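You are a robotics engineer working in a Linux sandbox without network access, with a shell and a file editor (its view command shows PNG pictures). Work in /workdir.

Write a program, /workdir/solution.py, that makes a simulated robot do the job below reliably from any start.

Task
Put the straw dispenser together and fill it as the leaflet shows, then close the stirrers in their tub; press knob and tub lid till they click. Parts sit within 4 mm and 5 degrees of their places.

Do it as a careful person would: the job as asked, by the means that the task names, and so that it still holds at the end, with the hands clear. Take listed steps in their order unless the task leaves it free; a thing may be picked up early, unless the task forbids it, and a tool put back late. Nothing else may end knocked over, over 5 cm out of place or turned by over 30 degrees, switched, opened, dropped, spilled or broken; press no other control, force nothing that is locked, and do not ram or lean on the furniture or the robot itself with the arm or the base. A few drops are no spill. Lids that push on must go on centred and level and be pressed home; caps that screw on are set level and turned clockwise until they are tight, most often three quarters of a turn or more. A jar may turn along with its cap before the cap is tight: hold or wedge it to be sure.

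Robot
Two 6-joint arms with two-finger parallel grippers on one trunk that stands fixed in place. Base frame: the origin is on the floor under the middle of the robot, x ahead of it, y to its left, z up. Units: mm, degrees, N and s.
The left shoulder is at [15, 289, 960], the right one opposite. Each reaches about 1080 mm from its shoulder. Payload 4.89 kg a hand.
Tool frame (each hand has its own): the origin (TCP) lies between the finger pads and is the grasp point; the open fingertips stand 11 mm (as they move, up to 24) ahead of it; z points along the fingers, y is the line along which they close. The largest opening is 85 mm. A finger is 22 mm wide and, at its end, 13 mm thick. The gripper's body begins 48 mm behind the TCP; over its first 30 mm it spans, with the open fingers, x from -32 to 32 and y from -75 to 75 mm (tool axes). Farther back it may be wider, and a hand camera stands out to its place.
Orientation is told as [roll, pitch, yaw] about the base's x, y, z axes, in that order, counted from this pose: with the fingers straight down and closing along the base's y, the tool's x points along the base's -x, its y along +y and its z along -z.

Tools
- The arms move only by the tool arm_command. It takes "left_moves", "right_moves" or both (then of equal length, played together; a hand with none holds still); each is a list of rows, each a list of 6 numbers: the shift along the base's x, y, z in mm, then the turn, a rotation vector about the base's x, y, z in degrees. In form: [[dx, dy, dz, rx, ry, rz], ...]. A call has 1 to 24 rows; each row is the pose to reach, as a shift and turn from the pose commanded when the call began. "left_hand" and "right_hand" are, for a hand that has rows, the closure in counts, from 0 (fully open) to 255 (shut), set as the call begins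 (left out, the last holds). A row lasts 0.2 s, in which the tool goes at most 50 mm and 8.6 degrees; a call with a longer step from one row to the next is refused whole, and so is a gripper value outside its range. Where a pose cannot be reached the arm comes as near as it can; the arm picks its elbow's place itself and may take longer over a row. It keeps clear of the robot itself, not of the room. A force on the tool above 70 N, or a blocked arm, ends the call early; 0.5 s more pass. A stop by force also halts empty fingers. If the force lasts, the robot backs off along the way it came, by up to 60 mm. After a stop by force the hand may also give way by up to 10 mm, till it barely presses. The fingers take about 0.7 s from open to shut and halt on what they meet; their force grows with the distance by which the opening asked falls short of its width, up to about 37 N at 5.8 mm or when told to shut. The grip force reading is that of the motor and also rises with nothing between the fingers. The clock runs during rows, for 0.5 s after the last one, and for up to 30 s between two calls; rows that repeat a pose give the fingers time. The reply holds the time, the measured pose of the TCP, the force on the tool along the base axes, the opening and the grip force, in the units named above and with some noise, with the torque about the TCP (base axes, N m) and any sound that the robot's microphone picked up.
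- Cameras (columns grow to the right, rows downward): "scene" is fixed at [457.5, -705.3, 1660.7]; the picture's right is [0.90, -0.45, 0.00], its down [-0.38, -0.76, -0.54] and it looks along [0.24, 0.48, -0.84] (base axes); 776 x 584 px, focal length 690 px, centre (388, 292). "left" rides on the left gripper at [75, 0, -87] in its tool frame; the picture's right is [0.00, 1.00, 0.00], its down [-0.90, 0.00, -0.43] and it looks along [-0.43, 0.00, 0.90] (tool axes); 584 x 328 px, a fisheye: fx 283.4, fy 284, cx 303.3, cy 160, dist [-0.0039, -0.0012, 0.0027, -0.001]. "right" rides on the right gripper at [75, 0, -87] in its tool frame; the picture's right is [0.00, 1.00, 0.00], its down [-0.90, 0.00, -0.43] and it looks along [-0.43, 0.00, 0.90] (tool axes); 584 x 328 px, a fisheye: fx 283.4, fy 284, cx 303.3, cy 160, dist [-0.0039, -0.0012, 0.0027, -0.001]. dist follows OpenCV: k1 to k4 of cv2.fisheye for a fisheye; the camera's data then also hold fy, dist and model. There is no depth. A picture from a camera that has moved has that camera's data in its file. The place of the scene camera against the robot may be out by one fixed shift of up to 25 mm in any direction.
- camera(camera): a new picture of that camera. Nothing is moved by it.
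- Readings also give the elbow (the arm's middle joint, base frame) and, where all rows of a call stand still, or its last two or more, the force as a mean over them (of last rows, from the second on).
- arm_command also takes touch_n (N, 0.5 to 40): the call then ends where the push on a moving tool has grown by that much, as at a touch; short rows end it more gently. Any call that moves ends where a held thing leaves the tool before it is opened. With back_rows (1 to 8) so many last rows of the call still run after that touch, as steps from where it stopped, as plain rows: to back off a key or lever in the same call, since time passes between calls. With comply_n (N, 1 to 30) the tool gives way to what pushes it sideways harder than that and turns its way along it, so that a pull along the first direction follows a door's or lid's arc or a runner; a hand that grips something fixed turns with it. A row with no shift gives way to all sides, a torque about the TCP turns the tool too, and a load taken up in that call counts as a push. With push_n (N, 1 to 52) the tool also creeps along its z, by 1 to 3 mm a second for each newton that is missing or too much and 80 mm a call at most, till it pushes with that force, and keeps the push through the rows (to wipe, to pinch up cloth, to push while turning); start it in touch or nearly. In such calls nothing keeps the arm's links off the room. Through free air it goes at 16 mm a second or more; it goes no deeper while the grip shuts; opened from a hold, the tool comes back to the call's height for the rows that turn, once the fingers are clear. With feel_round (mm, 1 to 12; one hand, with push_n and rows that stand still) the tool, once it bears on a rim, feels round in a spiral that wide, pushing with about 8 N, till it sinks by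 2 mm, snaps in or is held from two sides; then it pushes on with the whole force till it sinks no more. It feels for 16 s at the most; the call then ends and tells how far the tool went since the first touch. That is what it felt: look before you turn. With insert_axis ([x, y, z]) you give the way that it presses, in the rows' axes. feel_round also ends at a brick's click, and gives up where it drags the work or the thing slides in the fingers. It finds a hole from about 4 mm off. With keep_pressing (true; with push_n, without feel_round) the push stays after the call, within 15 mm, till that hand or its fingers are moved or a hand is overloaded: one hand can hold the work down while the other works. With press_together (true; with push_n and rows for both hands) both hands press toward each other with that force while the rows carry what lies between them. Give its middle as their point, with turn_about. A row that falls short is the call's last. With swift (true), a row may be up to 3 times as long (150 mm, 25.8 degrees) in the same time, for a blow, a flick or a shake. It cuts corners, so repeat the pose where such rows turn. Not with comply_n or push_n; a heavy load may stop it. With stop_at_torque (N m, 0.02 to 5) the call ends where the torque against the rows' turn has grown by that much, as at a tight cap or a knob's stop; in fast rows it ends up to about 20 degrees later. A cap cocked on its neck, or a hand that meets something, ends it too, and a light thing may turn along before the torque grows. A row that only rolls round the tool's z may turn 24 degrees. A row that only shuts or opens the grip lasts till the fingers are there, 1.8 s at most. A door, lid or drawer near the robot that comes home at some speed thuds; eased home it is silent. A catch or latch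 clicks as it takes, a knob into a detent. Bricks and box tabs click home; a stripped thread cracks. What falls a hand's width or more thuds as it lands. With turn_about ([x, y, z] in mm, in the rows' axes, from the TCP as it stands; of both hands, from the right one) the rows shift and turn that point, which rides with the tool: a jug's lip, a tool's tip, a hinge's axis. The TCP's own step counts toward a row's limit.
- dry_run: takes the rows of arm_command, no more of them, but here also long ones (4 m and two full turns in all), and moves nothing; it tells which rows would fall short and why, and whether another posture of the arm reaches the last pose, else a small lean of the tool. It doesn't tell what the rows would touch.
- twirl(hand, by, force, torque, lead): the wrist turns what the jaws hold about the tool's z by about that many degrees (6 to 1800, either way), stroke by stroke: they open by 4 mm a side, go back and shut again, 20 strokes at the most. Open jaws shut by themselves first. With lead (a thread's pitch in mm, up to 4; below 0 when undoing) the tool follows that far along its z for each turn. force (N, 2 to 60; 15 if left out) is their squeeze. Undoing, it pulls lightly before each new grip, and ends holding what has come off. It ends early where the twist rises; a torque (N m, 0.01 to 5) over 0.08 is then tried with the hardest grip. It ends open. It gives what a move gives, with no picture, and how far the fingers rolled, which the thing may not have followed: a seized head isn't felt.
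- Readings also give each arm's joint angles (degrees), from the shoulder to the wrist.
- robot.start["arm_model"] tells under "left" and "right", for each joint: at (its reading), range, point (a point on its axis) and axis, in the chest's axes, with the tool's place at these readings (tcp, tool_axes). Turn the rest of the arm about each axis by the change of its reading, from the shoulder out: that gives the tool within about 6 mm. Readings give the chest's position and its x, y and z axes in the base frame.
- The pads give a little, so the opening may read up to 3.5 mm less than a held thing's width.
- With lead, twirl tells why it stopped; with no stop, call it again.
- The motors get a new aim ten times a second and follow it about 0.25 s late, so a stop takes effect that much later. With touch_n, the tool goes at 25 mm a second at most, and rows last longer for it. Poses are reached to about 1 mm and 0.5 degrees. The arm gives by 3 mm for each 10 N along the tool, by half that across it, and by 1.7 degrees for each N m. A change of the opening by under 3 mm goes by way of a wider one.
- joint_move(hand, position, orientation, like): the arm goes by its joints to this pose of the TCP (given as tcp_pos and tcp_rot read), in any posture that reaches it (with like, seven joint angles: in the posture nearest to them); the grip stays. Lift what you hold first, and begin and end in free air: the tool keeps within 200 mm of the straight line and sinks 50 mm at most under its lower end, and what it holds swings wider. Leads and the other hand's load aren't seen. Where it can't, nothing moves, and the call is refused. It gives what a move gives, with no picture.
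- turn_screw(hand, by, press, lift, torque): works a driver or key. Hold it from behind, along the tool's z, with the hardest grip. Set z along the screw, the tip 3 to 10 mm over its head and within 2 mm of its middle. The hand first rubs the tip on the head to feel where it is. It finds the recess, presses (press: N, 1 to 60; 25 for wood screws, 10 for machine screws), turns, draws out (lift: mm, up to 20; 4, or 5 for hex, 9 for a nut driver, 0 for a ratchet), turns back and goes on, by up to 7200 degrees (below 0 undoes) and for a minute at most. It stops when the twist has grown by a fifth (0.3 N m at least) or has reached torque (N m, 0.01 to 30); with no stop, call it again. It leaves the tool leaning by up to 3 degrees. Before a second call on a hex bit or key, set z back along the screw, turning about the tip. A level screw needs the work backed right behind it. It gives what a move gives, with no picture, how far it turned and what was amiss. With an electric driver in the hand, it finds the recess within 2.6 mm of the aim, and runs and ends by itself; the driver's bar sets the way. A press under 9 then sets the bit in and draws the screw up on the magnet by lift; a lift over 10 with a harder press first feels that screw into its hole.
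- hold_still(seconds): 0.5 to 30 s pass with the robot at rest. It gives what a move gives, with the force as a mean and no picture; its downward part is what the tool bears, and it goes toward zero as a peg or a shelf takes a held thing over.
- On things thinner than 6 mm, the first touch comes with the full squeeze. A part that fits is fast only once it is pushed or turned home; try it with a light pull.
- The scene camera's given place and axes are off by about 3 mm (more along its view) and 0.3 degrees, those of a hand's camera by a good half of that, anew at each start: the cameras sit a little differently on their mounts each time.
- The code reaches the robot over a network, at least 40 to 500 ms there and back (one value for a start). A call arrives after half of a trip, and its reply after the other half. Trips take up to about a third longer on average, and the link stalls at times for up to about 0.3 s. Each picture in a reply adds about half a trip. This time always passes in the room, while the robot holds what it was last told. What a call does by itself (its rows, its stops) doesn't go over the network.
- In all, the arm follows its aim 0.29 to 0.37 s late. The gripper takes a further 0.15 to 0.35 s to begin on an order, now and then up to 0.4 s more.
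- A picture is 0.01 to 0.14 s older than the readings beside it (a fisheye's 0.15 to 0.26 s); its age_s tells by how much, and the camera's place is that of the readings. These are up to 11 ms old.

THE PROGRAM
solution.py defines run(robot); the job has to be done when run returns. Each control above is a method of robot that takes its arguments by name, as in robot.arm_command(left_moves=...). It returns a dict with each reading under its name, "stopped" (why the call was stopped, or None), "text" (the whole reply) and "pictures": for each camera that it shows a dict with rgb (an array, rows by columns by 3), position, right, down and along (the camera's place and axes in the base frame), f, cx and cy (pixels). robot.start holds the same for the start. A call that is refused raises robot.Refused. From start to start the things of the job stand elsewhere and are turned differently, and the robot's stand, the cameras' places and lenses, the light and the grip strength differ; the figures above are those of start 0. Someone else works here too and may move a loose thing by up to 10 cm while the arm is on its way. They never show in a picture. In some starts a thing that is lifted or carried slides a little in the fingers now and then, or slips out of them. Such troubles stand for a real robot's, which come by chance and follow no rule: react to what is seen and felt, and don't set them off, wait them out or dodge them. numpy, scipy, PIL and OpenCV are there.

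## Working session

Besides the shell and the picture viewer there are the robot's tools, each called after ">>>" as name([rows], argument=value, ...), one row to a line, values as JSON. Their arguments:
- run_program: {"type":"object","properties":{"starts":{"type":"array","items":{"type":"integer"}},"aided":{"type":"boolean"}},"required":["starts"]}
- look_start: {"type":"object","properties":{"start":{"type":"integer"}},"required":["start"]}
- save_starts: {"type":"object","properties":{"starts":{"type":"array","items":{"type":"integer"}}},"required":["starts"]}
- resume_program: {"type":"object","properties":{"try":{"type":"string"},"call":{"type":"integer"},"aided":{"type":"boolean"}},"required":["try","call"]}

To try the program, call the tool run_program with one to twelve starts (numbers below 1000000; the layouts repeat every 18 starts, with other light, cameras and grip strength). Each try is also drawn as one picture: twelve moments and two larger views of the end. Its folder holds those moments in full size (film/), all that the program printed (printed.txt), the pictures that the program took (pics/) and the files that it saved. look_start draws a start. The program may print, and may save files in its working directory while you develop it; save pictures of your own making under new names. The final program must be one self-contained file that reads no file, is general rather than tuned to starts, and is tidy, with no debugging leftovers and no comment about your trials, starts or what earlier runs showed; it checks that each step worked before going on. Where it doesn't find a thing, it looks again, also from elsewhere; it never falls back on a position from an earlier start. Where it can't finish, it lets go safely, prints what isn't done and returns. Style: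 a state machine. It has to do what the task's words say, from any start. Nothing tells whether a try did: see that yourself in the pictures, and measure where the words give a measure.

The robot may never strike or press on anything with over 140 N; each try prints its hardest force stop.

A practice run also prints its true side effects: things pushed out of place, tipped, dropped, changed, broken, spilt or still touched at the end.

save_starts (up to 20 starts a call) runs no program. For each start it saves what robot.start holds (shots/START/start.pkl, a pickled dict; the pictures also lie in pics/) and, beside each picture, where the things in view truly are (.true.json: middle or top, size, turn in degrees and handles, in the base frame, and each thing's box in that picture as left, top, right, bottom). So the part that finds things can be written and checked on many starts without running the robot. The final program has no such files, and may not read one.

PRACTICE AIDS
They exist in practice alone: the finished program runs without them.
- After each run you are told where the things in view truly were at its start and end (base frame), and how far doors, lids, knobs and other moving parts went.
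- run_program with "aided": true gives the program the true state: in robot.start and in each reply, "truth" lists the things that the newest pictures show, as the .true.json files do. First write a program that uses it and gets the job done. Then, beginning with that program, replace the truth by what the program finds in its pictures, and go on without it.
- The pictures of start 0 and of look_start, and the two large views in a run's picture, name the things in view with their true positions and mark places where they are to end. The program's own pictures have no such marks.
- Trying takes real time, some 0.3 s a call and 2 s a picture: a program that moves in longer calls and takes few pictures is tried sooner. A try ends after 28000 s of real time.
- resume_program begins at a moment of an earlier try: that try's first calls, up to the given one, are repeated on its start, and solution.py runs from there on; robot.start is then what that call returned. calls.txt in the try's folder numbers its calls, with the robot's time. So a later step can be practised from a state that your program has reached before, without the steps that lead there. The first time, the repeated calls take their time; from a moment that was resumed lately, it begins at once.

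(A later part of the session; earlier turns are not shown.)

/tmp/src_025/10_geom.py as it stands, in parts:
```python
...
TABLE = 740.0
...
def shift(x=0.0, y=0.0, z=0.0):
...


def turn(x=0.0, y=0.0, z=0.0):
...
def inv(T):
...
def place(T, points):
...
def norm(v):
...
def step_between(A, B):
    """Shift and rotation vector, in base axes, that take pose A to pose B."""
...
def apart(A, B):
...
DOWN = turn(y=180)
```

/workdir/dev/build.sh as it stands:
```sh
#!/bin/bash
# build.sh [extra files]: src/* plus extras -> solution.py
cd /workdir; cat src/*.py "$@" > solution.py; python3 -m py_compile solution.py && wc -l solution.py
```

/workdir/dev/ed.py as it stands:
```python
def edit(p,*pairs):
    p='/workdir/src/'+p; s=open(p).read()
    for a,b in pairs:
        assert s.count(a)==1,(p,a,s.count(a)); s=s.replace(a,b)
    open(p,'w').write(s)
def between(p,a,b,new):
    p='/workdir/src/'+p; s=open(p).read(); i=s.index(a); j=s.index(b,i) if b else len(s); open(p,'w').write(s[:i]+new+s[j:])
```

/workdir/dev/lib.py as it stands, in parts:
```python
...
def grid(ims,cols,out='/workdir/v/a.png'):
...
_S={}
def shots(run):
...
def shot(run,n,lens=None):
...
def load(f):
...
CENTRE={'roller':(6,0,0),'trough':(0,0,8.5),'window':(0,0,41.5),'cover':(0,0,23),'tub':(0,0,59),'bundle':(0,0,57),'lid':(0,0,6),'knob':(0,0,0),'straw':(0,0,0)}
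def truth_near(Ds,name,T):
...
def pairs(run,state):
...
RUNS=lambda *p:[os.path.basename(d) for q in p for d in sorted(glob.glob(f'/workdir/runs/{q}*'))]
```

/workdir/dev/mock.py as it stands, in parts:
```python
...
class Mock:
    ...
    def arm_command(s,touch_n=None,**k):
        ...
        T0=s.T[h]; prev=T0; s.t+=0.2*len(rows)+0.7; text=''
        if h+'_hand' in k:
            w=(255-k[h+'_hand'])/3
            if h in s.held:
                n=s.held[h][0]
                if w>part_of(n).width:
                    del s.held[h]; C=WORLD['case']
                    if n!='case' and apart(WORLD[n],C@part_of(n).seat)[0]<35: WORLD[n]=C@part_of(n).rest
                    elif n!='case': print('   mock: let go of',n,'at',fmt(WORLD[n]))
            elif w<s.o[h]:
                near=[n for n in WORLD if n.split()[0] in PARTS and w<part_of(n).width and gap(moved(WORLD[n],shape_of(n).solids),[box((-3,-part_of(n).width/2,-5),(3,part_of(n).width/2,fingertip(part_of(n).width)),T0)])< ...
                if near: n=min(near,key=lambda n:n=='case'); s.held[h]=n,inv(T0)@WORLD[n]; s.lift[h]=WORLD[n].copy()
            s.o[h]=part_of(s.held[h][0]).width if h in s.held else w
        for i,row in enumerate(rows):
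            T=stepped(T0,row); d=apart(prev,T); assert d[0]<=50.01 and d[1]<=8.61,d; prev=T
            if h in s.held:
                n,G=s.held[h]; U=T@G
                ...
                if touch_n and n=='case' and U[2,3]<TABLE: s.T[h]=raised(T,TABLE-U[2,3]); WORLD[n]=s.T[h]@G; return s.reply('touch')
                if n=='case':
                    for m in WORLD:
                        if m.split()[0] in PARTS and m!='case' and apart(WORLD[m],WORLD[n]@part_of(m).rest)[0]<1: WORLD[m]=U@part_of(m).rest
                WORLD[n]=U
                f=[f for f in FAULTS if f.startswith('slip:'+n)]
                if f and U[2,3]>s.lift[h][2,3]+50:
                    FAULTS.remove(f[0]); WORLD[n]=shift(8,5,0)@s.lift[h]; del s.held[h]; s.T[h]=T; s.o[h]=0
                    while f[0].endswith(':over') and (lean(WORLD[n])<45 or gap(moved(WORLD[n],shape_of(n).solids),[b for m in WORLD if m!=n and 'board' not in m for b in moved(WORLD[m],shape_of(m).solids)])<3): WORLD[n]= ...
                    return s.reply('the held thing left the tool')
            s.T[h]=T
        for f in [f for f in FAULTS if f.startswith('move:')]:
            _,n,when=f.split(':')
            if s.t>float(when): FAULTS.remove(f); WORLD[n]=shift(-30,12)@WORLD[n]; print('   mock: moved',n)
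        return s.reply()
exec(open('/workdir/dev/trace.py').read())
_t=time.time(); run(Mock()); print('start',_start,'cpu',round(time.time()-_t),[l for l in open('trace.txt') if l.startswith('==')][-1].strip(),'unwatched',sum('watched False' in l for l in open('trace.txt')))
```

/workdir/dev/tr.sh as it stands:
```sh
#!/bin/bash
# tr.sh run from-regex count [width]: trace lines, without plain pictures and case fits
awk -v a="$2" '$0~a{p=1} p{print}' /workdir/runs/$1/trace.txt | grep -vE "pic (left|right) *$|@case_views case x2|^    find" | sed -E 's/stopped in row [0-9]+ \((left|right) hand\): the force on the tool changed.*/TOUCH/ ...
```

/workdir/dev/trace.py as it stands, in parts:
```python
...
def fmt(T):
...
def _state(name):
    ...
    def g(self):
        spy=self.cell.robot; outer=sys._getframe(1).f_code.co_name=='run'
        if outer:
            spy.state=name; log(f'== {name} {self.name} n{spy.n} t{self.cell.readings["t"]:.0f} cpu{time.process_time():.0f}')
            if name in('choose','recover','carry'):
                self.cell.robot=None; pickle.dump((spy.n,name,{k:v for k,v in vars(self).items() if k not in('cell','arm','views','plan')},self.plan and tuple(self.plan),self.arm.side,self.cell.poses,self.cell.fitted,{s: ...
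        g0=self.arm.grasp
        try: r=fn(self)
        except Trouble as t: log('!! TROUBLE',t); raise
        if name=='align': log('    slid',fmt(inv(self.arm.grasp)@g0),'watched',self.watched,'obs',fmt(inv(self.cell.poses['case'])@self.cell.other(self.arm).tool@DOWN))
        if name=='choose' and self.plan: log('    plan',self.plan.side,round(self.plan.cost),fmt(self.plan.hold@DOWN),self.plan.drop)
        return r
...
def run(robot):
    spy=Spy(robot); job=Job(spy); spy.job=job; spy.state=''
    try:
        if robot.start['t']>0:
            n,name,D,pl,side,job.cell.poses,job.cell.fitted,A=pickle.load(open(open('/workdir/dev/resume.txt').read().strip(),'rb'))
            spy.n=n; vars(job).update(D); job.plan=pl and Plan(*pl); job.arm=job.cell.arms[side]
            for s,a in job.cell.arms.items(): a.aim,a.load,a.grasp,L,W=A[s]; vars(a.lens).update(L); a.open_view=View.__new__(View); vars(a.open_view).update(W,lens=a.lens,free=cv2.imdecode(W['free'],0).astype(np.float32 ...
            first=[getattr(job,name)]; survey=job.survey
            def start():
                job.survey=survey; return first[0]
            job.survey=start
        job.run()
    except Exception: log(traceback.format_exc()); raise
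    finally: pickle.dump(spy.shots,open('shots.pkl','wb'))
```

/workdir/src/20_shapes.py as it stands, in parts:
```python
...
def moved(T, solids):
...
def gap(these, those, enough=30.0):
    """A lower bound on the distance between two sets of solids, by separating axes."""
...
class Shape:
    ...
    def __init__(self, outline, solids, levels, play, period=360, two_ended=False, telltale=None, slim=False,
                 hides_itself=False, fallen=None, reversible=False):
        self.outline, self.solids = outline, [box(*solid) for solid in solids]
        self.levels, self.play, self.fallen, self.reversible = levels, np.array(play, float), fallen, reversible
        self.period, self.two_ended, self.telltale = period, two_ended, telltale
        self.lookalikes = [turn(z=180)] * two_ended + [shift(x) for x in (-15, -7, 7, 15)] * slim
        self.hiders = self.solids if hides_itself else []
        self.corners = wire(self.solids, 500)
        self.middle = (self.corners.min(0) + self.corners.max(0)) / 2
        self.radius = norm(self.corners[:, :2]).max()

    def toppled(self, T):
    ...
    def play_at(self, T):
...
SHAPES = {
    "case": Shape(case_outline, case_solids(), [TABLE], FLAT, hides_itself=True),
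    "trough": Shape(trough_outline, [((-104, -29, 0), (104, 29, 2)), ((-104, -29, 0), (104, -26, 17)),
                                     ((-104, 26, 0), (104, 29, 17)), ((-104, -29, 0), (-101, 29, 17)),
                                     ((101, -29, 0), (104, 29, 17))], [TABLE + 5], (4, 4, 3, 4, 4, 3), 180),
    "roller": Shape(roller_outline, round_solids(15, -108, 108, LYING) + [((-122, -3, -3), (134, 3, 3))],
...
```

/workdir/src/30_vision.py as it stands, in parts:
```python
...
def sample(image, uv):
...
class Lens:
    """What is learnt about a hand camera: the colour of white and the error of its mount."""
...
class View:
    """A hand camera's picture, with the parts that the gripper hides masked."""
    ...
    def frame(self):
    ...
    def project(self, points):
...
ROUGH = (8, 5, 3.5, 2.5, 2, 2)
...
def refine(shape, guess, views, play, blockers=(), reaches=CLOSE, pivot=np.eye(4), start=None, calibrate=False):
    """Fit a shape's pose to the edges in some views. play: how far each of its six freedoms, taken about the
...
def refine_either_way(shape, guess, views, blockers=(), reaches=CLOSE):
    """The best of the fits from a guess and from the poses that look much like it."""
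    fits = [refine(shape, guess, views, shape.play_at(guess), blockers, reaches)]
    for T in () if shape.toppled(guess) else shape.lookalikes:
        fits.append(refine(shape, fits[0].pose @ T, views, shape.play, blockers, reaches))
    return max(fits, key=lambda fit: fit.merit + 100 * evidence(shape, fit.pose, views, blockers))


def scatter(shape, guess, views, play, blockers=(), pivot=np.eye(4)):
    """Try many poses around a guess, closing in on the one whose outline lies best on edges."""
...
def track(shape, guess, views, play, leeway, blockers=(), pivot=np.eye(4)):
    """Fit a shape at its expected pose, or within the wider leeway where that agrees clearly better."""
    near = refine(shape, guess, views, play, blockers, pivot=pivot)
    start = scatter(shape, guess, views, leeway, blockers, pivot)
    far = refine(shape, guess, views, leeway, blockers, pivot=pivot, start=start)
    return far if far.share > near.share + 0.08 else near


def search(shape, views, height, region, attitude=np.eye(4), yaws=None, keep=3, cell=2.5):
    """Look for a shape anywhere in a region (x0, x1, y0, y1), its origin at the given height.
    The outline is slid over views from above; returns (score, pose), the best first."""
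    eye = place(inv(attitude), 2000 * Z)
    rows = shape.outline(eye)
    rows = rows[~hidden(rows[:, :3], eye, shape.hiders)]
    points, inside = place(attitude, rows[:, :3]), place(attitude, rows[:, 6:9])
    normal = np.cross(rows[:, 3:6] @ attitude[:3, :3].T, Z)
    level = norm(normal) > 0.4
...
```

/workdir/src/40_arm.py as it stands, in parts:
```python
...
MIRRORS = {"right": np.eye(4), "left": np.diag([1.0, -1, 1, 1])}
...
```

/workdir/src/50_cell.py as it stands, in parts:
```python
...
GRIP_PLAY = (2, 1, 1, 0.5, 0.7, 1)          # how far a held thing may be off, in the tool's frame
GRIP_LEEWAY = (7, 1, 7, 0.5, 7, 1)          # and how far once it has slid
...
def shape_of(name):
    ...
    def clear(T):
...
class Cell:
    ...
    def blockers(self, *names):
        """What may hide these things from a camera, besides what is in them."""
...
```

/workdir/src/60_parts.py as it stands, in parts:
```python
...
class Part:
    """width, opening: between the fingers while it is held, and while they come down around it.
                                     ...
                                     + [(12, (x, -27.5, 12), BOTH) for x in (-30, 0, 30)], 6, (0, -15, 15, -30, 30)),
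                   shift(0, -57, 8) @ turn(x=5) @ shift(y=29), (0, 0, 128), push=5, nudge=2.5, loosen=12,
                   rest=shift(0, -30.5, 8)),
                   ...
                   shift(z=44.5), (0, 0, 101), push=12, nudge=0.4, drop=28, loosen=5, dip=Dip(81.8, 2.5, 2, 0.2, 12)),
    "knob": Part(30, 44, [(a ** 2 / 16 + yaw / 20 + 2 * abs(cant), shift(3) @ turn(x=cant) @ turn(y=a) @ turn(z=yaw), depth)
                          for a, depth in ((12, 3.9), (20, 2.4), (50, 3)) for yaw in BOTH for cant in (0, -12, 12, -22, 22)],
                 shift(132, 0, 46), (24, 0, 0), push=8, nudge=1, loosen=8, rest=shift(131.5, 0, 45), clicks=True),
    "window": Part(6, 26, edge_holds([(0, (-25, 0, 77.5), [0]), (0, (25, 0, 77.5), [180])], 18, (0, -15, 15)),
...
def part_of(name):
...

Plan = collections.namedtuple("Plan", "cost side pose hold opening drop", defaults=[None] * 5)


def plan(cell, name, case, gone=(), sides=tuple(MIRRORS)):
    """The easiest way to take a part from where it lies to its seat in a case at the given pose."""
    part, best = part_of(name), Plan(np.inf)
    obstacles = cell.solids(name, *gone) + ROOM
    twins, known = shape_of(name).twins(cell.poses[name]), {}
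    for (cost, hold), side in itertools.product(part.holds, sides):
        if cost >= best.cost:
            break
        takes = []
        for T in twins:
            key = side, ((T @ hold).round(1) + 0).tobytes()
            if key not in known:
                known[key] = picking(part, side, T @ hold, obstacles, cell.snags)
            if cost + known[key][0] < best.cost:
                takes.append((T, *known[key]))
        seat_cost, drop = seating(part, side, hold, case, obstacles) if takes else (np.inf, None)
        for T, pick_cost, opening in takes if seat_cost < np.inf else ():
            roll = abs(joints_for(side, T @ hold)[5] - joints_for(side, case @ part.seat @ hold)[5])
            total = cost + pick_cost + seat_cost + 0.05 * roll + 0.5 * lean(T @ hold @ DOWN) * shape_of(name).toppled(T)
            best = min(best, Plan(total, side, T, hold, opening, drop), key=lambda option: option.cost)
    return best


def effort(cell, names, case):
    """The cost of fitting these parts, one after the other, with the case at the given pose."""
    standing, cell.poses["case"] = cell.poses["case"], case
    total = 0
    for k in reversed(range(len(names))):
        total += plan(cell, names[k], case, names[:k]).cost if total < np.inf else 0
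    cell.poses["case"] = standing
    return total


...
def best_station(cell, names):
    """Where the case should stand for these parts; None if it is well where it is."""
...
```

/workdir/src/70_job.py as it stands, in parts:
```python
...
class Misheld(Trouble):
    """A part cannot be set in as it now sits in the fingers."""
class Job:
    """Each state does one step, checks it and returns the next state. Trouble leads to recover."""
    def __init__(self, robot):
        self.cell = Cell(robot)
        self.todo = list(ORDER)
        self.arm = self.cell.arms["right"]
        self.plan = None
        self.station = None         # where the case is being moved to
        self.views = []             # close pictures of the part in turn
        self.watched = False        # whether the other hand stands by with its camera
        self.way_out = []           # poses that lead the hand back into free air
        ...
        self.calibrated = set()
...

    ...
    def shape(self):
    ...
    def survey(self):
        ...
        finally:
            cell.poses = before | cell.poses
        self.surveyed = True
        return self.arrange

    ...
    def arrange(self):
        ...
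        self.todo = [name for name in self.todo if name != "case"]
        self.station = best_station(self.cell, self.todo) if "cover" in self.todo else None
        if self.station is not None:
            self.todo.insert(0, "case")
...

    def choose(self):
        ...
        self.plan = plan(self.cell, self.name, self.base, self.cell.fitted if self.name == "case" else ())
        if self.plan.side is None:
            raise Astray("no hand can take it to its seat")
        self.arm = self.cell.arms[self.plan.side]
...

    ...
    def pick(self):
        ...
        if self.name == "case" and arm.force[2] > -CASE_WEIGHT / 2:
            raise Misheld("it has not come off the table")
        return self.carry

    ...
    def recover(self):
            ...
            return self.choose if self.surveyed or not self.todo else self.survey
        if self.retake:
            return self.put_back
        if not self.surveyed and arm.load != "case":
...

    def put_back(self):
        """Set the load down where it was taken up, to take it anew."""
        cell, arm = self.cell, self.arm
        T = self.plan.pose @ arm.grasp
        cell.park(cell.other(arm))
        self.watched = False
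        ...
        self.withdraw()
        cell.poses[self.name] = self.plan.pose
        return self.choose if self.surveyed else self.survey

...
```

View /workdir/v/a.png

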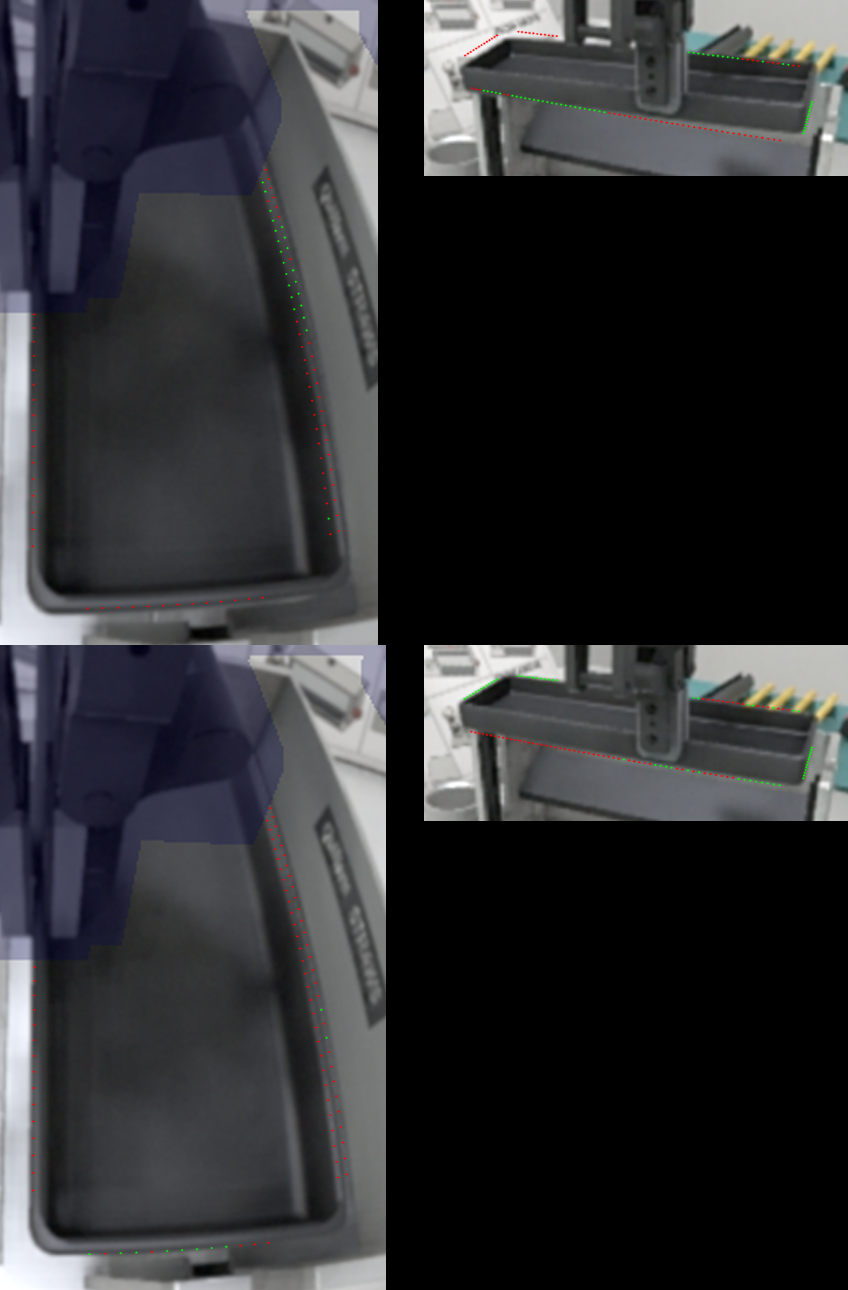

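```bash
cd /workdir; cat > dev/mkalign.py <<'EOF'
exec(open('/workdir/dev/lib.py').read())
os.makedirs('/tmp/al',exist_ok=True)
for run in RUNS(*sys.argv[1:]):
    out=[]
    for n,cell,V,D,E in pairs(run,'align'):
        name=D['name']; G=D['tool']@inv(D['grasp']); k=name.split()[0]
        c=place(G,np.array(CENTRE[k],float))+truth_near([D,E],name,G)
        out.append(dict(run=run[:3]+'/'+run.split('start')[1],n=n,name=k,tool=D['tool'],grasp=D['grasp'],c=c,case=cell.poses['case'],bl=cell.blockers(),views=[(d['pic'],d['png'],d['mount'],d['white'],v.tool,v.given,round(d['opening']),v.others) for v,d in zip(V,(D,E))]))
    pickle.dump(out,open(f'/tmp/al/{run}.pkl','wb')); _S.clear()
EOF
cat >> dev/lib.py <<'EOF'
def aligns(*kinds):
    for f in sorted(glob.glob('/tmp/al/*.pkl')):
        for a in pickle.load(open(f,'rb')):
            if kinds and a['name'] not in kinds: continue
            V=[]
            for pic,png,m,w,tool,given,o,others in a['views']:
                L=Lens(); L.mount,L.white=m,w; pic=dict(pic,rgb=cv2.imdecode(png,1),position=given[:3,3],right=given[:3,0],down=given[:3,1],along=given[:3,2]); V.append(View(pic,L,tool,o,others))
            yield a,V
EOF
export OMP_NUM_THREADS=1; time (python3 dev/mkalign.py 021 022 025_start3 025_start4 2>&1 | tail -3 & python3 dev/mkalign.py 026 025_start5 2>&1 | tail -3; wait); du -sh /tmp/al
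```

```text
187M	/tmp/al
real	2m8.:00s
user	3m21.767s
sys	0m8.224s
```

```bash
cd /workdir; cat > dev/t9.py <<'EOF'
exec(open('/workdir/dev/lib.py').read())
R=[]
for a,V in aligns(*sys.argv[2:]):
    sh=SHAPES[a['name']]; g=a['grasp']; G=a['tool']@inv(g); bl=a['bl']; F={}
    F['near']=refine(sh,G,V,GRIP_PLAY,bl,pivot=g)
    F['mid']=refine(sh,G,V,GRIP_LEEWAY,bl,ROUGH,pivot=g)
    far=F['far']=refine(sh,G,V,GRIP_LEEWAY,bl,pivot=g,start=scatter(sh,G,V,GRIP_LEEWAY,bl,g))
    if a['name'] in('trough','window','straw','roller','cover'):
        for x in(-8,-4,4,8): F[x]=refine(sh,G,V,GRIP_LEEWAY,bl,pivot=g,start=far.pose@shift(x))
    R.append((a['name'],a['run'],a['n'],{k:((place(f.pose,np.array(CENTRE[a['name']],float))-a['c'])@a['case'][:3,:3],f.share,f.merit,step_between(np.eye(4),inv(G@g)@f.pose@g)) for k,f in F.items()}))
pickle.dump(R,open(sys.argv[1],'wb'))
EOF
export OMP_NUM_THREADS=1; time (python3 dev/t9.py /tmp/r1.pkl straw knob lid & python3 dev/t9.py /tmp/r2.pkl trough roller window cover tub bundle; wait)
cat > dev/q.py <<'EOF'
import pickle,numpy as np
np.set_printoptions(precision=1,suppress=True,linewidth=170)
R=pickle.load(open('/tmp/r1.pkl','rb'))+pickle.load(open('/tmp/r2.pkl','rb')); LW=np.array((7,1,7,.5,7,1))
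def pick(F,keys,pen,m):
    b=max(keys,key=lambda k:F[k][1]-pen*np.linalg.norm(F[k][3]/LW) if k in F else -9); return b if F[b][1]>F['near'][1]+m else 'near'
rules={'cur':lambda F:pick(F,['far'],0,.08),'mid':lambda F:pick(F,['far','mid'],.02,.08),'all':lambda F:pick(F,['far','mid',-8,-4,4,8],.02,.08),'all.04':lambda F:pick(F,['far','mid',-8,-4,4,8],.02,.04)}
for name in sorted({r[0] for r in R}):
    S=[r for r in R if r[0]==name]; print(name,len(S))
    for rn,f in rules.items():
        E=np.array([r[3][f(r[3])][0] for r in S]); ok=~np.isnan(E[:,0]); E=E-np.median(E[ok],0); bad=[f'{r[1]}:{r[2]}{e}' for r,e in zip(S,E) if np.abs(e).max()>(2.6 if name!='straw' else 4.5)]
        if rn in('cur','all'): print('  ',rn,'rms',np.sqrt(np.nanmean(E**2,0)).round(2),len(bad),*bad[:4])
EOF
python3 dev/q.py
```

```text
bundle 23
   cur rms [0.7 0.8 0.9] 0
   all rms [0.7 0.8 0.9] 0
cover 23
   cur rms [0.6 1.3 0.7] 1 026/58:352[0.3 5.1 0.1]
   all rms [0.6 1.4 0.7] 2 025/48:266[-0.4 -2.7  1.8] 026/58:352[0.4 5.1 0.1]
knob 43
   cur rms [0.6 0.6 0.6] 0
   all rms [0.6 0.6 0.5] 0
lid 21
   cur rms [0.7 0.6 0.7] 0
   all rms [0.7 0.6 0.6] 0
roller 35
   cur rms [0.7 0.5 1.1] 1 021/31:80[ 2.1 -0.1 -5.4]
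   all rms [0.8 0.6 1.1] 1 021/31:80[-2.1  0.1 -4.7]
straw 100
   cur rms [0.6 0.5 0.5] 0
   all rms [0.6 0.6 0.6] 0
trough 39
   cur rms [2.2 0.7 1.1] 6 021/42:66[-3.   0.1  0.1] 025/49:47[ 2.6 -0.9 -0.8] 026/58:47[ 7.2 -1.6  2. ] 026/58:53[-2.6 -1.3  2.1]
   all rms [0.7 0.7 0.8] 0
tub 23
   cur rms [0.6 0.6 1.2] 2 021/43:256[ 1.3  0.  -3.8] 026/56:350[ 0.3 -0.  -2.8]
   all rms [0.7 0.6 1.1] 1 021/43:256[ 1.3 -0.1 -3.8]
window 49
   cur rms [6.3 0.7 8.6] 16 022/38:144[8.9 0.7 0.5] 022/38:150[4.8 1.1 0.2] 022/38:156[5.5 0.7 0.6] 022/38:161[4.  0.6 0.2]
   all rms [6.2 0.6 8.9] 13 022/38:150[4.9 1.1 0.2] 022/38:167[2.9 1.1 0.6] 022/39:204[-18.1  -0.6 -14.3] 022/39:206[ -5.5  -1.2 -21.8]
real	3m33.657s
user	5m52.257s
sys	0m7.295s
```

```bash
cd /workdir; ls runs/026_start58; cat >> dev/q.py <<'EOF'
print()
for r in R:
    if r[0]=='window' and r[1][:3] in('025','026'):
        a,b=(r[3][rules[k](r[3])] for k in('cur','all'))
        if max(np.abs(a[0]).max(),np.abs(b[0]).max())>2: print(r[1],r[2],a[0],round(a[1],2),b[0],round(b[1],2))
    if r[0]=='cover' and r[1]=='026/58': print(r[2],*[f'{k}{v[0]}{v[1]:.2f}' for k,v in list(r[3].items())[:3]])
EOF
python3 dev/q.py | sed -n '/^$/,$p'; dev/tr.sh 026_start58 '^== pick cover' 75 140 | grep -E "T-|TROUBLE|slid|TOUCH|check|plan|cover x" | tail -22 | cut -c1-120
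```

```text
calls.txt
film
film.png
pics
printed.txt
shots.pkl
solution.py
state_100.pkl
state_108.pkl
state_115.pkl
state_125.pkl
state_139.pkl
state_152.pkl
state_166.pkl
state_177.pkl
state_188.pkl
state_199.pkl
state_214.pkl
state_22.pkl
state_225.pkl
state_235.pkl
state_246.pkl
state_256.pkl
state_267.pkl
state_277.pkl
state_28.pkl
state_288.pkl
state_298.pkl
state_310.pkl
state_311.pkl
state_339.pkl
state_35.pkl
state_350.pkl
state_361.pkl
state_372.pkl
state_383.pkl
state_395.pkl
state_405.pkl
state_417.pkl
state_428.pkl
state_45.pkl
state_51.pkl
state_52.pkl
state_54.pkl
state_61.pkl
state_71.pkl
state_79.pkl
state_80.pkl
state_82.pkl
state_89.pkl
trace.txt

025/38 164 [-2.4  1.5 -0.7] 0.88 [-2.4  1.5 -0.7] 0.88
026/53 143 [-2.8  0.1 -6.6] 0.89 [-2.8  0.1 -6.6] 0.89
352 near[ 0.   0.4 -0.1]0.56 mid[ 0.   0.4 -0. ]0.69 far[0.1 4.9 0.1]0.71
 locate cover x2 d[-0.4 -0.6 -0.4|-0.3 -0.1 0.1] share 0.92
 plan left 19 [0 0 55.6|0.0 0 90.0] 0
 346 pic left T-lying [ 1.2 0.1 23.3] yaw 0 tilt 0
 pick cover x1 d[0.2 1.6 -0.8|2.8 0.0 0.0] share 0.68
 pick cover x3 d[0.1 0.2 0.2|0.7 0.0 0.0] share 0.81
 352 pic left T-inhand [ 0. -0.3 22.7] yaw -0 tilt 0
 354 pic right T-inhand [ 0.1 -0. 23.3] yaw -0 tilt 0
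 track cover x2 d[0.2 0.2 -0.1|-0.2 0.1 0.2] share 0.68
 track cover x2 d[1.4 2.7 1.7|-0.4 0.0 0.1] share 0.56
 slid [-0.4 -0.3 0.1|-0.1 0.2 -0.2] obs [110.8 99.3 248.3|0.4 -45.9 -142.7]
 356 t920 l8T [-0.4 13.4 113.5|0.2 0.1 0.2] F[0.3 0.3 0.5] M[ -4 -12 -4] o23.8 g24.6 TOUCH
== check cover n359 t926
 360 pic left T-case [ -1.4 13.1 137. ] yaw -0 tilt 0
 track cover x2 d[-1.3 0.2 -0.3|1.5 0.1 -0.1] share 0.70
 track cover x2 d[-1.3 0.3 -0.4|1.7 0.1 -0.1] share 0.70
check cover [-1.3 0.2 -0.3|1.5 0.1 -0.1] 0.7
 plan left 13 [0.0 0 111.1|0.0 0 150.0] 0
 364 pic left T-lying [-0.3 0.3 59.2] yaw -160 tilt 0
 plan left 13 [0 0.0 111.1|0.0 0 0.0] 0
 368 pic left T-lying [-0.2 0.9 61.5] yaw -160 tilt 0
 374 pic left T-inhand [ 0.2 0.1 63.1] yaw 350 tilt 1
 376 pic right T-inhand [ 0.1 0.1 63.1] yaw 350 tilt 1
```

```bash
cd /workdir; cat > dev/q.py <<'EOF'
import pickle,numpy as np
np.set_printoptions(precision=1,suppress=True,linewidth=170)
R=pickle.load(open('/tmp/r1.pkl','rb'))+pickle.load(open('/tmp/r2.pkl','rb'))
def pick(F,keys,pen,m):
    b=max(keys,key=lambda k:F[k][1]-pen*np.linalg.norm(F[k][3][:3]) if k in F else -9); return b if F[b][1]>F['near'][1]+m else 'near'
for pen in(.003,.007,.012):
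  for m in(.04,.08):
    o=''
    for name in sorted({r[0] for r in R}):
        S=[r for r in R if r[0]==name and (name!='window' or r[1]>'025')]; K=['far','mid']+[-8,-4,4,8]*(name in('trough','window','straw'))
        E=np.array([r[3][pick(r[3],K,pen,m)][0] for r in S]); E=E-np.nanmedian(E,0); o+=f' {name} {np.sqrt(np.nanmean(E**2)):.2f}/{(np.abs(E).max(1)>2.6).sum()}'
    print(pen,m,o)
EOF
python3 dev/q.py
```

```text
0.003 0.04  bundle 0.77/0 cover 0.66/0 knob 0.59/0 lid 0.64/0 roller 0.83/1 straw 0.58/0 trough 0.72/0 tub 0.78/1 window 1.11/1
0.003 0.08  bundle 0.79/0 cover 0.65/0 knob 0.59/0 lid 0.64/0 roller 0.83/1 straw 0.58/0 trough 0.72/0 tub 0.82/1 window 1.07/1
0.007 0.04  bundle 0.77/0 cover 0.66/0 knob 0.59/0 lid 0.64/0 roller 0.83/1 straw 0.58/0 trough 0.85/1 tub 0.78/1 window 1.11/1
0.007 0.08  bundle 0.79/0 cover 0.65/0 knob 0.59/0 lid 0.64/0 roller 0.83/1 straw 0.58/0 trough 0.85/1 tub 0.82/1 window 1.07/1
0.012 0.04  bundle 0.77/0 cover 0.66/0 knob 0.59/0 lid 0.64/0 roller 0.83/1 straw 0.58/0 trough 0.88/2 tub 0.78/1 window 1.09/2
0.012 0.08  bundle 0.79/0 cover 0.65/0 knob 0.59/0 lid 0.64/0 roller 0.83/1 straw 0.58/0 trough 0.88/2 tub 0.82/1 window 1.07/1
```

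```bash
cd /workdir; cat > /tmp/e.py <<'EOF'
exec(open('/workdir/dev/ed.py').read())
between('30_vision.py','    near = refine(shape, guess, views, play, blockers, pivot=pivot)','def search(','''    widely = functools.partial(refine, shape, guess, views, leeway, blockers, pivot=pivot)
    fits = [widely(start=scatter(shape, guess, views, leeway, blockers, pivot)), widely(ROUGH)]
    fits += [widely(start=fits[0].pose @ shift(x)) for x in (-8, -4, 4, 8) if shape.slim]
    far = max(fits, key=lambda fit: fit.share - 0.004 * apart(guess @ pivot, fit.pose @ pivot)[0])
    near = refine(shape, guess, views, play, blockers, pivot=pivot)
    return far if far.share > near.share + 0.06 else near


''')
edit('20_shapes.py',('self.period, self.two_ended, self.telltale = period, two_ended, telltale','self.period, self.two_ended, self.telltale, self.slim = period, two_ended, telltale, slim'),
('[TABLE + 5], (4, 4, 3, 4, 4, 3), 180),','[TABLE + 5], (4, 4, 3, 4, 4, 3), 180, slim=True),'))
edit('60_parts.py',('push=5, nudge=2.5,','push=5, nudge=1.2,'))
EOF
python3 /tmp/e.py; cat > dev/q.py <<'EOF'
exec(open('/workdir/dev/lib.py').read())
def crop(run,n,c,r,size=280):
    v,D=shot(run,n); uv=v.project(np.array(c,float)); d=norm(np.array(c)-v.frame[:3,3]); h=int(r/d*283)
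    if not(h*.3<uv[0]<584-h*.3 and h*.3<uv[1]<328-h*.3) or sample(v.free,uv[None,None])[0,0]<.5: return None
    im=np.clip(v.image[...,::-1]*0.85,0,1)**0.7*255; im=cv2.getRectSubPix(im.astype(np.uint8),(2*h,2*h),tuple(map(float,uv)))
    im=np.ascontiguousarray(cv2.resize(im,(size,size),interpolation=cv2.INTER_CUBIC)[::-1,::-1]); cv2.putText(im,str(n),(3,14),0,.5,(0,0,255)); return im
def truths(run,key,lo,hi):
    return [(n,t) for n,D in shots(run).items() if lo<=n<=hi for t in D['truth'] or [] if key in t['name']]
ims=[]
for run,key,lo,hi,r in(('026_start59','knob',118,133,30),('025_start46','window',135,160,150),('025_start52','cover',310,340,160)):
    L=truths(run,key,lo,hi); t=L[-1][1]; print(run,t)
    C=[i for i in (crop(run,n,t['centre'],r) for n in sorted({n for n,_ in L})) if i is not None]; ims+=(C[-4:]+[np.zeros((9,9,3),np.uint8)]*4)[:4]
grid(ims,4)
EOF
python3 dev/q.py
```

```text
026_start59 {'name': 'roller knob', 'centre': [591.0, -356.0, 760.0], 'size': [30.0, 30.0, 24.0], 'yaw': 64.0, 'tilt': 180, 'foot_top_z': [748.0, 772.0]}
025_start46 {'name': 'dispenser window', 'centre': [753.0, 314.0, 760.0], 'size': [222.0, 6.0, 83.0], 'yaw': -90.0, 'tilt': 103, 'foot_top_z': [748.0, 773.0]}
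025_start52 {'name': 'dispenser cover', 'centre': [913.0, -64.0, 764.0], 'size': [243.0, 92.0, 46.0], 'yaw': 89.0, 'tilt': 137, 'foot_top_z': [716.0, 812.0]}
```

View /workdir/v/a.png

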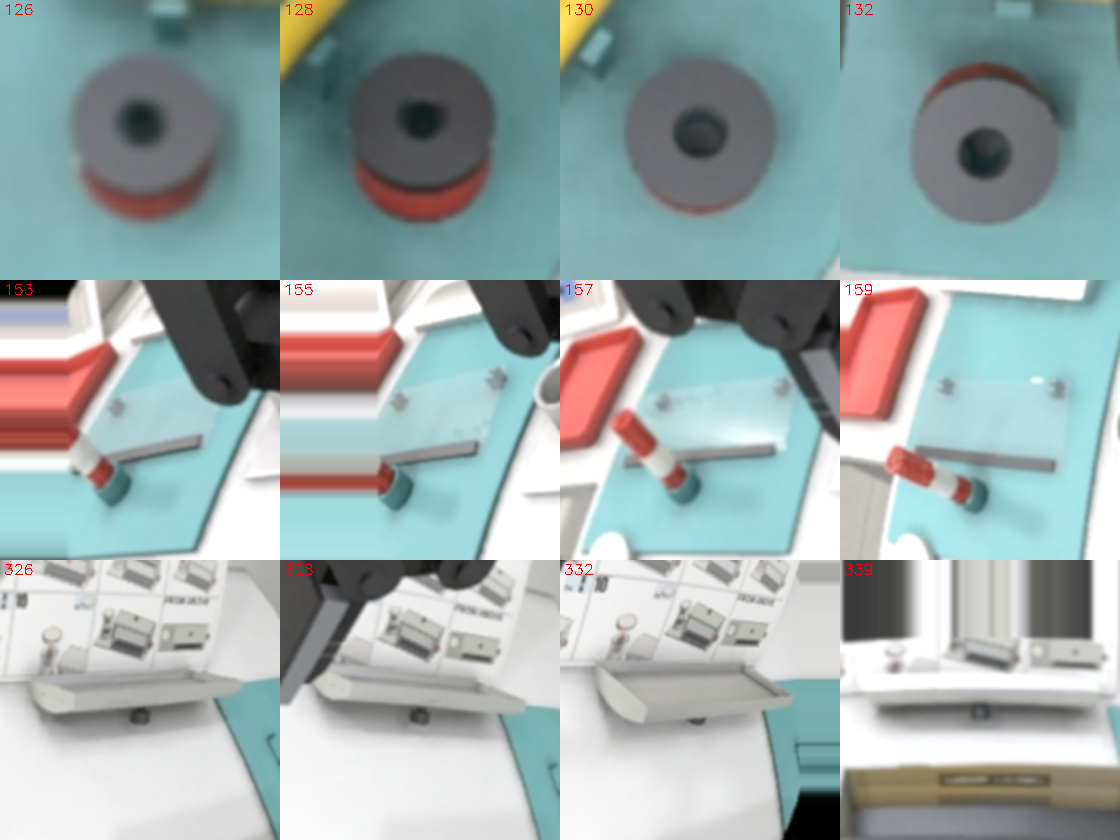

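```bash
cd /workdir; cat > /tmp/e.py <<'EOF'
exec(open('/workdir/dev/ed.py').read())
edit('30_vision.py',('''    for T in () if shape.toppled(guess) else shape.lookalikes:
        fits.append(refine(shape, fits[0].pose @ T, views, shape.play, blockers, reaches))
''','''    fits += [refine(shape, fits[0].pose @ T, views, shape.play_at(guess), blockers, reaches) for T in shape.lookalikes]
'''))
edit('60_parts.py',
('''    "knob": Part(30, 44, [(a ** 2 / 16 + yaw / 20 + 2 * abs(cant), shift(3) @ turn(x=cant) @ turn(y=a) @ turn(z=yaw), depth)
                          for a, depth in ((12, 3.9), (20, 2.4), (50, 3)) for yaw in BOTH for cant in (0, -12, 12, -22, 22)],
''','''    "knob": Part(30, 44, [(a ** 2 / 16 + yaw / 20 + 2 * abs(cant), shift(x) @ turn(x=cant) @ turn(y=a) @ turn(z=yaw), depth)
                          for x, a, depth in ((3, 12, 3.9), (3, 20, 2.4), (3, 50, 3), (-3, -45, 3))
                          for yaw in BOTH for cant in (0, -12, 12, -22, 22)],
'''),
('''"cost side pose hold opening drop", defaults=[None] * 5)''','''"cost side pose hold opening drop home", defaults=[None] * 6)'''),
('''def plan(cell, name, case, gone=(), sides=tuple(MIRRORS)):''','''def plan(cell, name, case, gone=(), part=None):'''),
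('''    part, best = part_of(name), Plan(np.inf)''','''    part, best = part or part_of(name), Plan(np.inf)'''),
('itertools.product(part.holds, sides)','itertools.product(part.holds, MIRRORS)'),
('''def effort(''','''def plan_home(cell, name, home):
    """The easiest way to lay a stray part back where it was first seen, from where it can be taken with another hold."""
    part, shape, plans = copy.copy(part_of(name)), shape_of(name), [Plan(np.inf)]
    part.seat, part.entry, part.drop = np.eye(4), 35 * Z, 0
    if shape.toppled(cell.poses[name]) or apart(cell.poses[name], home)[0] > 10:
        plans += [plan(cell, name, T, part=part)._replace(home=T) for T in (home, home @ turn(z=180))
                  if gap(moved(T, shape.solids), cell.blockers(name)) > 3]
    return min(plans, key=lambda option: option.cost)


def effort('''))
edit('70_job.py',
('''        self.station = None         # where''','''        self.homes = {}             # where things stood at the first look
        self.station = None         # where'''),
('''        self.surveyed = True
        return self.arrange''','''        self.homes, self.surveyed = self.homes or dict(cell.poses), True
        return self.arrange'''),
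('''        if self.plan.side is None:
            raise''','''        if self.plan.side is None and self.name != "case":
            self.plan = plan_home(self.cell, self.name, self.homes[self.name])
        if self.plan.side is None:
            raise'''),
('''            raise Misheld("it has not come off the table")
        return self.carry''','''            raise Misheld("it has not come off the table")
        return self.carry if self.plan.home is None else self.put_back'''),
('''        if self.retake:
            return self.put_back''','''        if self.retake or self.plan.home is not None:
            return self.put_back'''),
('''        """Set the load down where it was taken up, to take it anew."""
        cell, arm = self.cell, self.arm
        T = self.plan.pose @ arm.grasp
''','''        """Set the load down where it was taken up or where it belongs, to take it anew."""
        cell, arm = self.cell, self.arm
        spot = self.plan.pose if self.plan.home is None else self.plan.home
        T = spot @ arm.grasp
'''),
('''        cell.poses[self.name] = self.plan.pose
        return self.choose if''','''        cell.poses[self.name] = spot
        return self.choose if'''))
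EOF
python3 /tmp/e.py
python3 - <<'EOF'
s=open('/workdir/dev/trace.py').read()
s=s.replace("            first=[getattr","            if not job.homes:\n                import glob; d=os.path.dirname(open('/workdir/dev/resume.txt').read().strip()); job.homes=pickle.load(open(min(glob.glob(d+'/state_*'),key=lambda f:int(f.split('_')[-1][:-4])),'rb'))[5]\n            first=[getattr")
s=s.replace("fmt(self.plan.hold@DOWN),self.plan.drop)","fmt(self.plan.hold@DOWN),self.plan.drop,'HOME' if self.plan.home is not None else '')")
open('/workdir/dev/trace.py','w').write(s)
s=open('/workdir/dev/mock.py').read()
s=s.replace("turn(y=-90 if n=='knob' else 90)","turn(y=-90 if n=='knob' and 'up' not in FAULTS else 90)").replace("elif n!='case': print(","elif n!='case': print(")
open('/workdir/dev/mock.py','w').write(s)
EOF
export OMP_NUM_THREADS=1; (timeout 280 python3 dev/mock.py 5 slip:knob:over up 2>&1 | tail -6 | cut -c1-200) & timeout 280 python3 dev/mock.py 4 slip:knob:over up 2>&1 | tail -6 | cut -c1-200; wait; grep -h -A1 "choose knob" /tmp/mock[45]/trace.txt | grep plan; echo /workdir/runs/026_start59/state_98.pkl > dev/resume.txt; dev/build.sh dev/trace.py; sed -n 97,99p runs/026_start59/calls.txt | cut -c1-100
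```

```text
<string>:1340: UserWarning: Gimbal lock detected. Setting third angle to zero since it is not possible to uniquely determine all angles.
<string>:953: UserWarning: Gimbal lock detected. Setting third angle to zero since it is not possible to uniquely determine all angles.
knob, carry: the right arm was stopped: the held thing left the tool
   mock: let go of knob at [577.0 -429.0 761.0|-60.0 -0.0 87.0]
The dispenser is put together and filled, and the stirrer tub is closed.
start 5 cpu 193 == finish end n352 t624 cpu190 unwatched 0
<string>:1340: UserWarning: Gimbal lock detected. Setting third angle to zero since it is not possible to uniquely determine all angles.
<string>:953: UserWarning: Gimbal lock detected. Setting third angle to zero since it is not possible to uniquely determine all angles.
knob, carry: the right arm was stopped: the held thing left the tool
   mock: let go of knob at [499.0 -453.0 761.0|120.0 -0.0 89.0]
The dispenser is put together and filled, and the stirrer tub is closed.
start 4 cpu 277 == finish end n356 t628 cpu277 unwatched 0
    plan right 45 [7.1 0.0 19.4|0.0 12.0 0.0] 0 
    plan right 160 [-17.6 0.0 14.6|0.0 -45.0 0.0] 0 HOME
    plan right 36 [7.1 0.0 19.4|0.0 12.0 0.0] 0 
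    plan right 44 [7.1 -0.0 19.4|0.0 -12.0 180.0] 0 
    plan right 160 [-17.6 0.0 14.6|0.0 -45.0 0.0] 0 HOME
    plan right 43 [7.1 -0.0 19.4|0.0 -12.0 180.0] 0 
1734 solution.py
97 250.5 s arm_command
98 250.6 s camera
99 255.2 s arm_command
```

```bash
cd /workdir; cat > /tmp/e.py <<'EOF'
exec(open('/workdir/dev/ed.py').read())
edit('70_job.py',('''        self.station = best_station(self.cell, self.todo) if "cover" in self.todo else None
''','''        upright = [name for name in self.todo if not shape_of(name).toppled(self.cell.poses[name])]
        self.station = best_station(self.cell, upright) if "cover" in self.todo else None
'''))
EOF
python3 /tmp/e.py; sed -i '0,/^import pickle, os, sys, time, traceback/s//import pickle, os, sys, time, traceback, warnings\nwarnings.filterwarnings("ignore","Gimbal")/' dev/trace.py; cat > dev/stop.py <<'EOF'

_choose=Job.choose
def _stop(self):
    if open('/workdir/dev/stop.txt').read().strip() in self.cell.fitted: return self.finish
    return _choose(self)
_stop.__name__='choose'; Job.choose=_stop
EOF
sed -i "s/outer=sys._getframe(1).f_code.co_name=='run'/outer='run' in(sys._getframe(1).f_code.co_name,sys._getframe(2).f_code.co_name if sys._getframe(1).f_code.co_name=='_stop' else 0)/" dev/trace.py; echo knob > dev/stop.txt; dev/build.sh dev/trace.py dev/stop.py
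```

```text
1742 solution.py
```

>>> resume_program(try="026_start59", call=98, aided=true)

```text
start 59: the program crashed; ended at 249 s after 0 calls; force stops 0; side effects: none; picture: runs/027_start59/film.png
truly, at the start (base frame, mm): dispenser case middle [715.0, -124.0, 802.0], turned -164.0 degrees; jumbo straw middle [717.0, -437.0, 767.0], turned 177.0 degrees; jumbo straw middle [686.0, -435.0, 767.0], turned 177.0 degrees; jumbo straw middle [655.0, -433.0, 767.0], turned 177.0 degrees; jumbo straw middle [624.0, -432.0, 767.0], turned 177.0 degrees; straw trough middle [927.0, -408.0, 754.0], turned 170.0 degrees; grooved roller middle [759.0, -439.0, 766.0], turned -3.0 degrees; dispenser window middle [741.0, 200.0, 790.0], turned -89.0 degrees; dispenser cover middle [905.0, 236.0, 768.0], turned -90.0 degrees; slim stirrer tub middle [605.0, 322.0, 807.0], turned -53.0 degrees; stirrer bundle middle [631.0, 198.0, 805.0], turned -89.0 degrees; roller knob middle [577.0, -429.0, 765.0], turned -3.0 degrees; slim tub lid middle [557.0, 56.0, 750.0], turned -57.0 degrees; tub parts board middle [726.0, 200.0, 755.0], turned -89.0 degrees; straw parts board middle [708.0, -436.0, 753.0], turned -93.0 degrees
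truly, at the end (base frame, mm): dispenser case middle [715.0, -124.0, 802.0], turned -164.0 degrees; jumbo straw middle [717.0, -437.0, 767.0], turned 177.0 degrees; jumbo straw middle [686.0, -435.0, 767.0], turned 177.0 degrees; jumbo straw middle [655.0, -433.0, 767.0], turned 177.0 degrees; jumbo straw middle [624.0, -432.0, 767.0], turned 177.0 degrees; straw trough middle [666.0, -107.0, 756.0], turned -164.0 degrees; grooved roller middle [667.0, -138.0, 785.0], turned 106.0 degrees; dispenser window middle [741.0, 200.0, 790.0], turned -89.0 degrees; dispenser cover middle [905.0, 236.0, 768.0], turned -90.0 degrees; slim stirrer tub middle [605.0, 322.0, 807.0], turned -53.0 degrees; stirrer bundle middle [631.0, 198.0, 805.0], turned -89.0 degrees; roller knob middle [590.0, -359.0, 760.0], turned 61.0 degrees; slim tub lid middle [557.0, 56.0, 750.0], turned -57.0 degrees; straw parts board middle [708.0, -436.0, 753.0], turned -93.0 degrees; fresh cartridge middle [790.0, 668.0, 825.0], turned -90.0 degrees; scrap tray middle [785.0, 460.0, 755.0], turned -90.0 degrees
Traceback (most recent call last):
  File "solution.py", line 1734, in run
    job.run()
    ~~~~~~~^^
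  File "solution.py", line 1295, in run
    state = state()
  File "solution.py", line 1712, in g
    self.cell.robot=None; pickle.dump((spy.n,name,{k:v for k,v in vars(self).items() if k not in('cell','arm','views','plan')},self.plan and tuple(self.plan),self.arm.side,self.cell.poses,self.cell.fitted,{s:(a.aim,a.load,a.grasp,vars(a.lens),a.open_view and {k:v for k,v in vars(a.open_view).items() if k not in('image','lens','free')}|{'free':cv2.imencode('.png',a.open_view.free.astype(np.uint8))[1]}) for s,a in self.cell.arms.items()}),open(f'state_{spy.n}.pkl','wb')); self.cell.robot=spy
                          ~~~~~~~~~~~^^^^^^^^^^^^^^^^^^^^^^^^^^^^^^^^^^^^^^^^^^^^^^^^^^^^^^^^^^^^^^^^^^^^^^^^^^^^^^^^^^^^^^^^^^^^^^^^^^^^^^^^^^^^^^^^^^^^^^^^^^^^^^^^^^^^^^^^^^^^^^^^^^^^^^^^^^^^^^^^^^^^^^^^^^^^^^^^^^^^^^^^^^^^^^^^^^^^^^^^^^^^^^^^^^^^^^^^^^^^^^^^^^^^^^^^^^^^^^^^^^^^^^^^^^^^^^^^^^^^^^^^^^^^^^^^^^^^^^^^^^^^^^^^^^^^^^^^^^^^^^^^^^^^^^^^^^^^^^^^^^^^^^^^^^^^^^^^^^^^^^^^^^^^^^^^^^^^^^^^^^^^^^^^^^^^^^^^^^^^^^^^^^^^^^^^^^^^^^^^^^^^^^^^^^^^^^^^^^^^^^^^^^^^^^^^^^^^
_pickle.PicklingError: Can't pickle <class '<run_path>.Job'>: import of module '<run_path>' failed
```

```bash
cd /workdir; sed -i "s/job.survey=survey; return first\[0\]/del job.survey; return first[0]/" dev/trace.py; dev/build.sh dev/trace.py dev/stop.py
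```

```text
1742 solution.py
```

>>> resume_program(try="026_start59", call=98, aided=true)

```text
start 59: the program ran to its end; ended at 418 s after 68 calls; force stops 0; side effects: none; picture: runs/028_start59/film.png
truly, at the start (base frame, mm): dispenser case middle [715.0, -124.0, 802.0], turned -164.0 degrees; jumbo straw middle [717.0, -437.0, 767.0], turned 177.0 degrees; jumbo straw middle [686.0, -435.0, 767.0], turned 177.0 degrees; jumbo straw middle [655.0, -433.0, 767.0], turned 177.0 degrees; jumbo straw middle [624.0, -432.0, 767.0], turned 177.0 degrees; straw trough middle [927.0, -408.0, 754.0], turned 170.0 degrees; grooved roller middle [759.0, -439.0, 766.0], turned -3.0 degrees; dispenser window middle [741.0, 200.0, 790.0], turned -89.0 degrees; dispenser cover middle [905.0, 236.0, 768.0], turned -90.0 degrees; slim stirrer tub middle [605.0, 322.0, 807.0], turned -53.0 degrees; stirrer bundle middle [631.0, 198.0, 805.0], turned -89.0 degrees; roller knob middle [577.0, -429.0, 765.0], turned -3.0 degrees; slim tub lid middle [557.0, 56.0, 750.0], turned -57.0 degrees; tub parts board middle [726.0, 200.0, 755.0], turned -89.0 degrees; straw parts board middle [708.0, -436.0, 753.0], turned -93.0 degrees
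truly, at the end (base frame, mm): dispenser case middle [716.0, -124.0, 802.0], turned -164.0 degrees; jumbo straw middle [719.0, -437.0, 767.0], turned 177.0 degrees; jumbo straw middle [688.0, -435.0, 767.0], turned 177.0 degrees; jumbo straw middle [657.0, -433.0, 767.0], turned 177.0 degrees; jumbo straw middle [626.0, -431.0, 767.0], turned 177.0 degrees; straw trough middle [667.0, -107.0, 756.0], turned -164.0 degrees; grooved roller middle [669.0, -138.0, 784.0], turned 106.0 degrees; dispenser window middle [741.0, 200.0, 790.0], turned -89.0 degrees; dispenser cover middle [905.0, 236.0, 768.0], turned -90.0 degrees; slim stirrer tub middle [605.0, 322.0, 807.0], turned -53.0 degrees; stirrer bundle middle [631.0, 198.0, 805.0], turned -89.0 degrees; roller knob middle [548.0, -174.0, 785.0], turned 106.0 degrees; slim tub lid middle [557.0, 56.0, 750.0], turned -57.0 degrees; straw parts board middle [711.0, -436.0, 753.0], turned -93.0 degrees; fresh cartridge middle [790.0, 668.0, 825.0], turned -90.0 degrees; scrap tray middle [785.0, 460.0, 755.0], turned -90.0 degrees
The dispenser is put together and filled, and the stirrer tub is closed.
```

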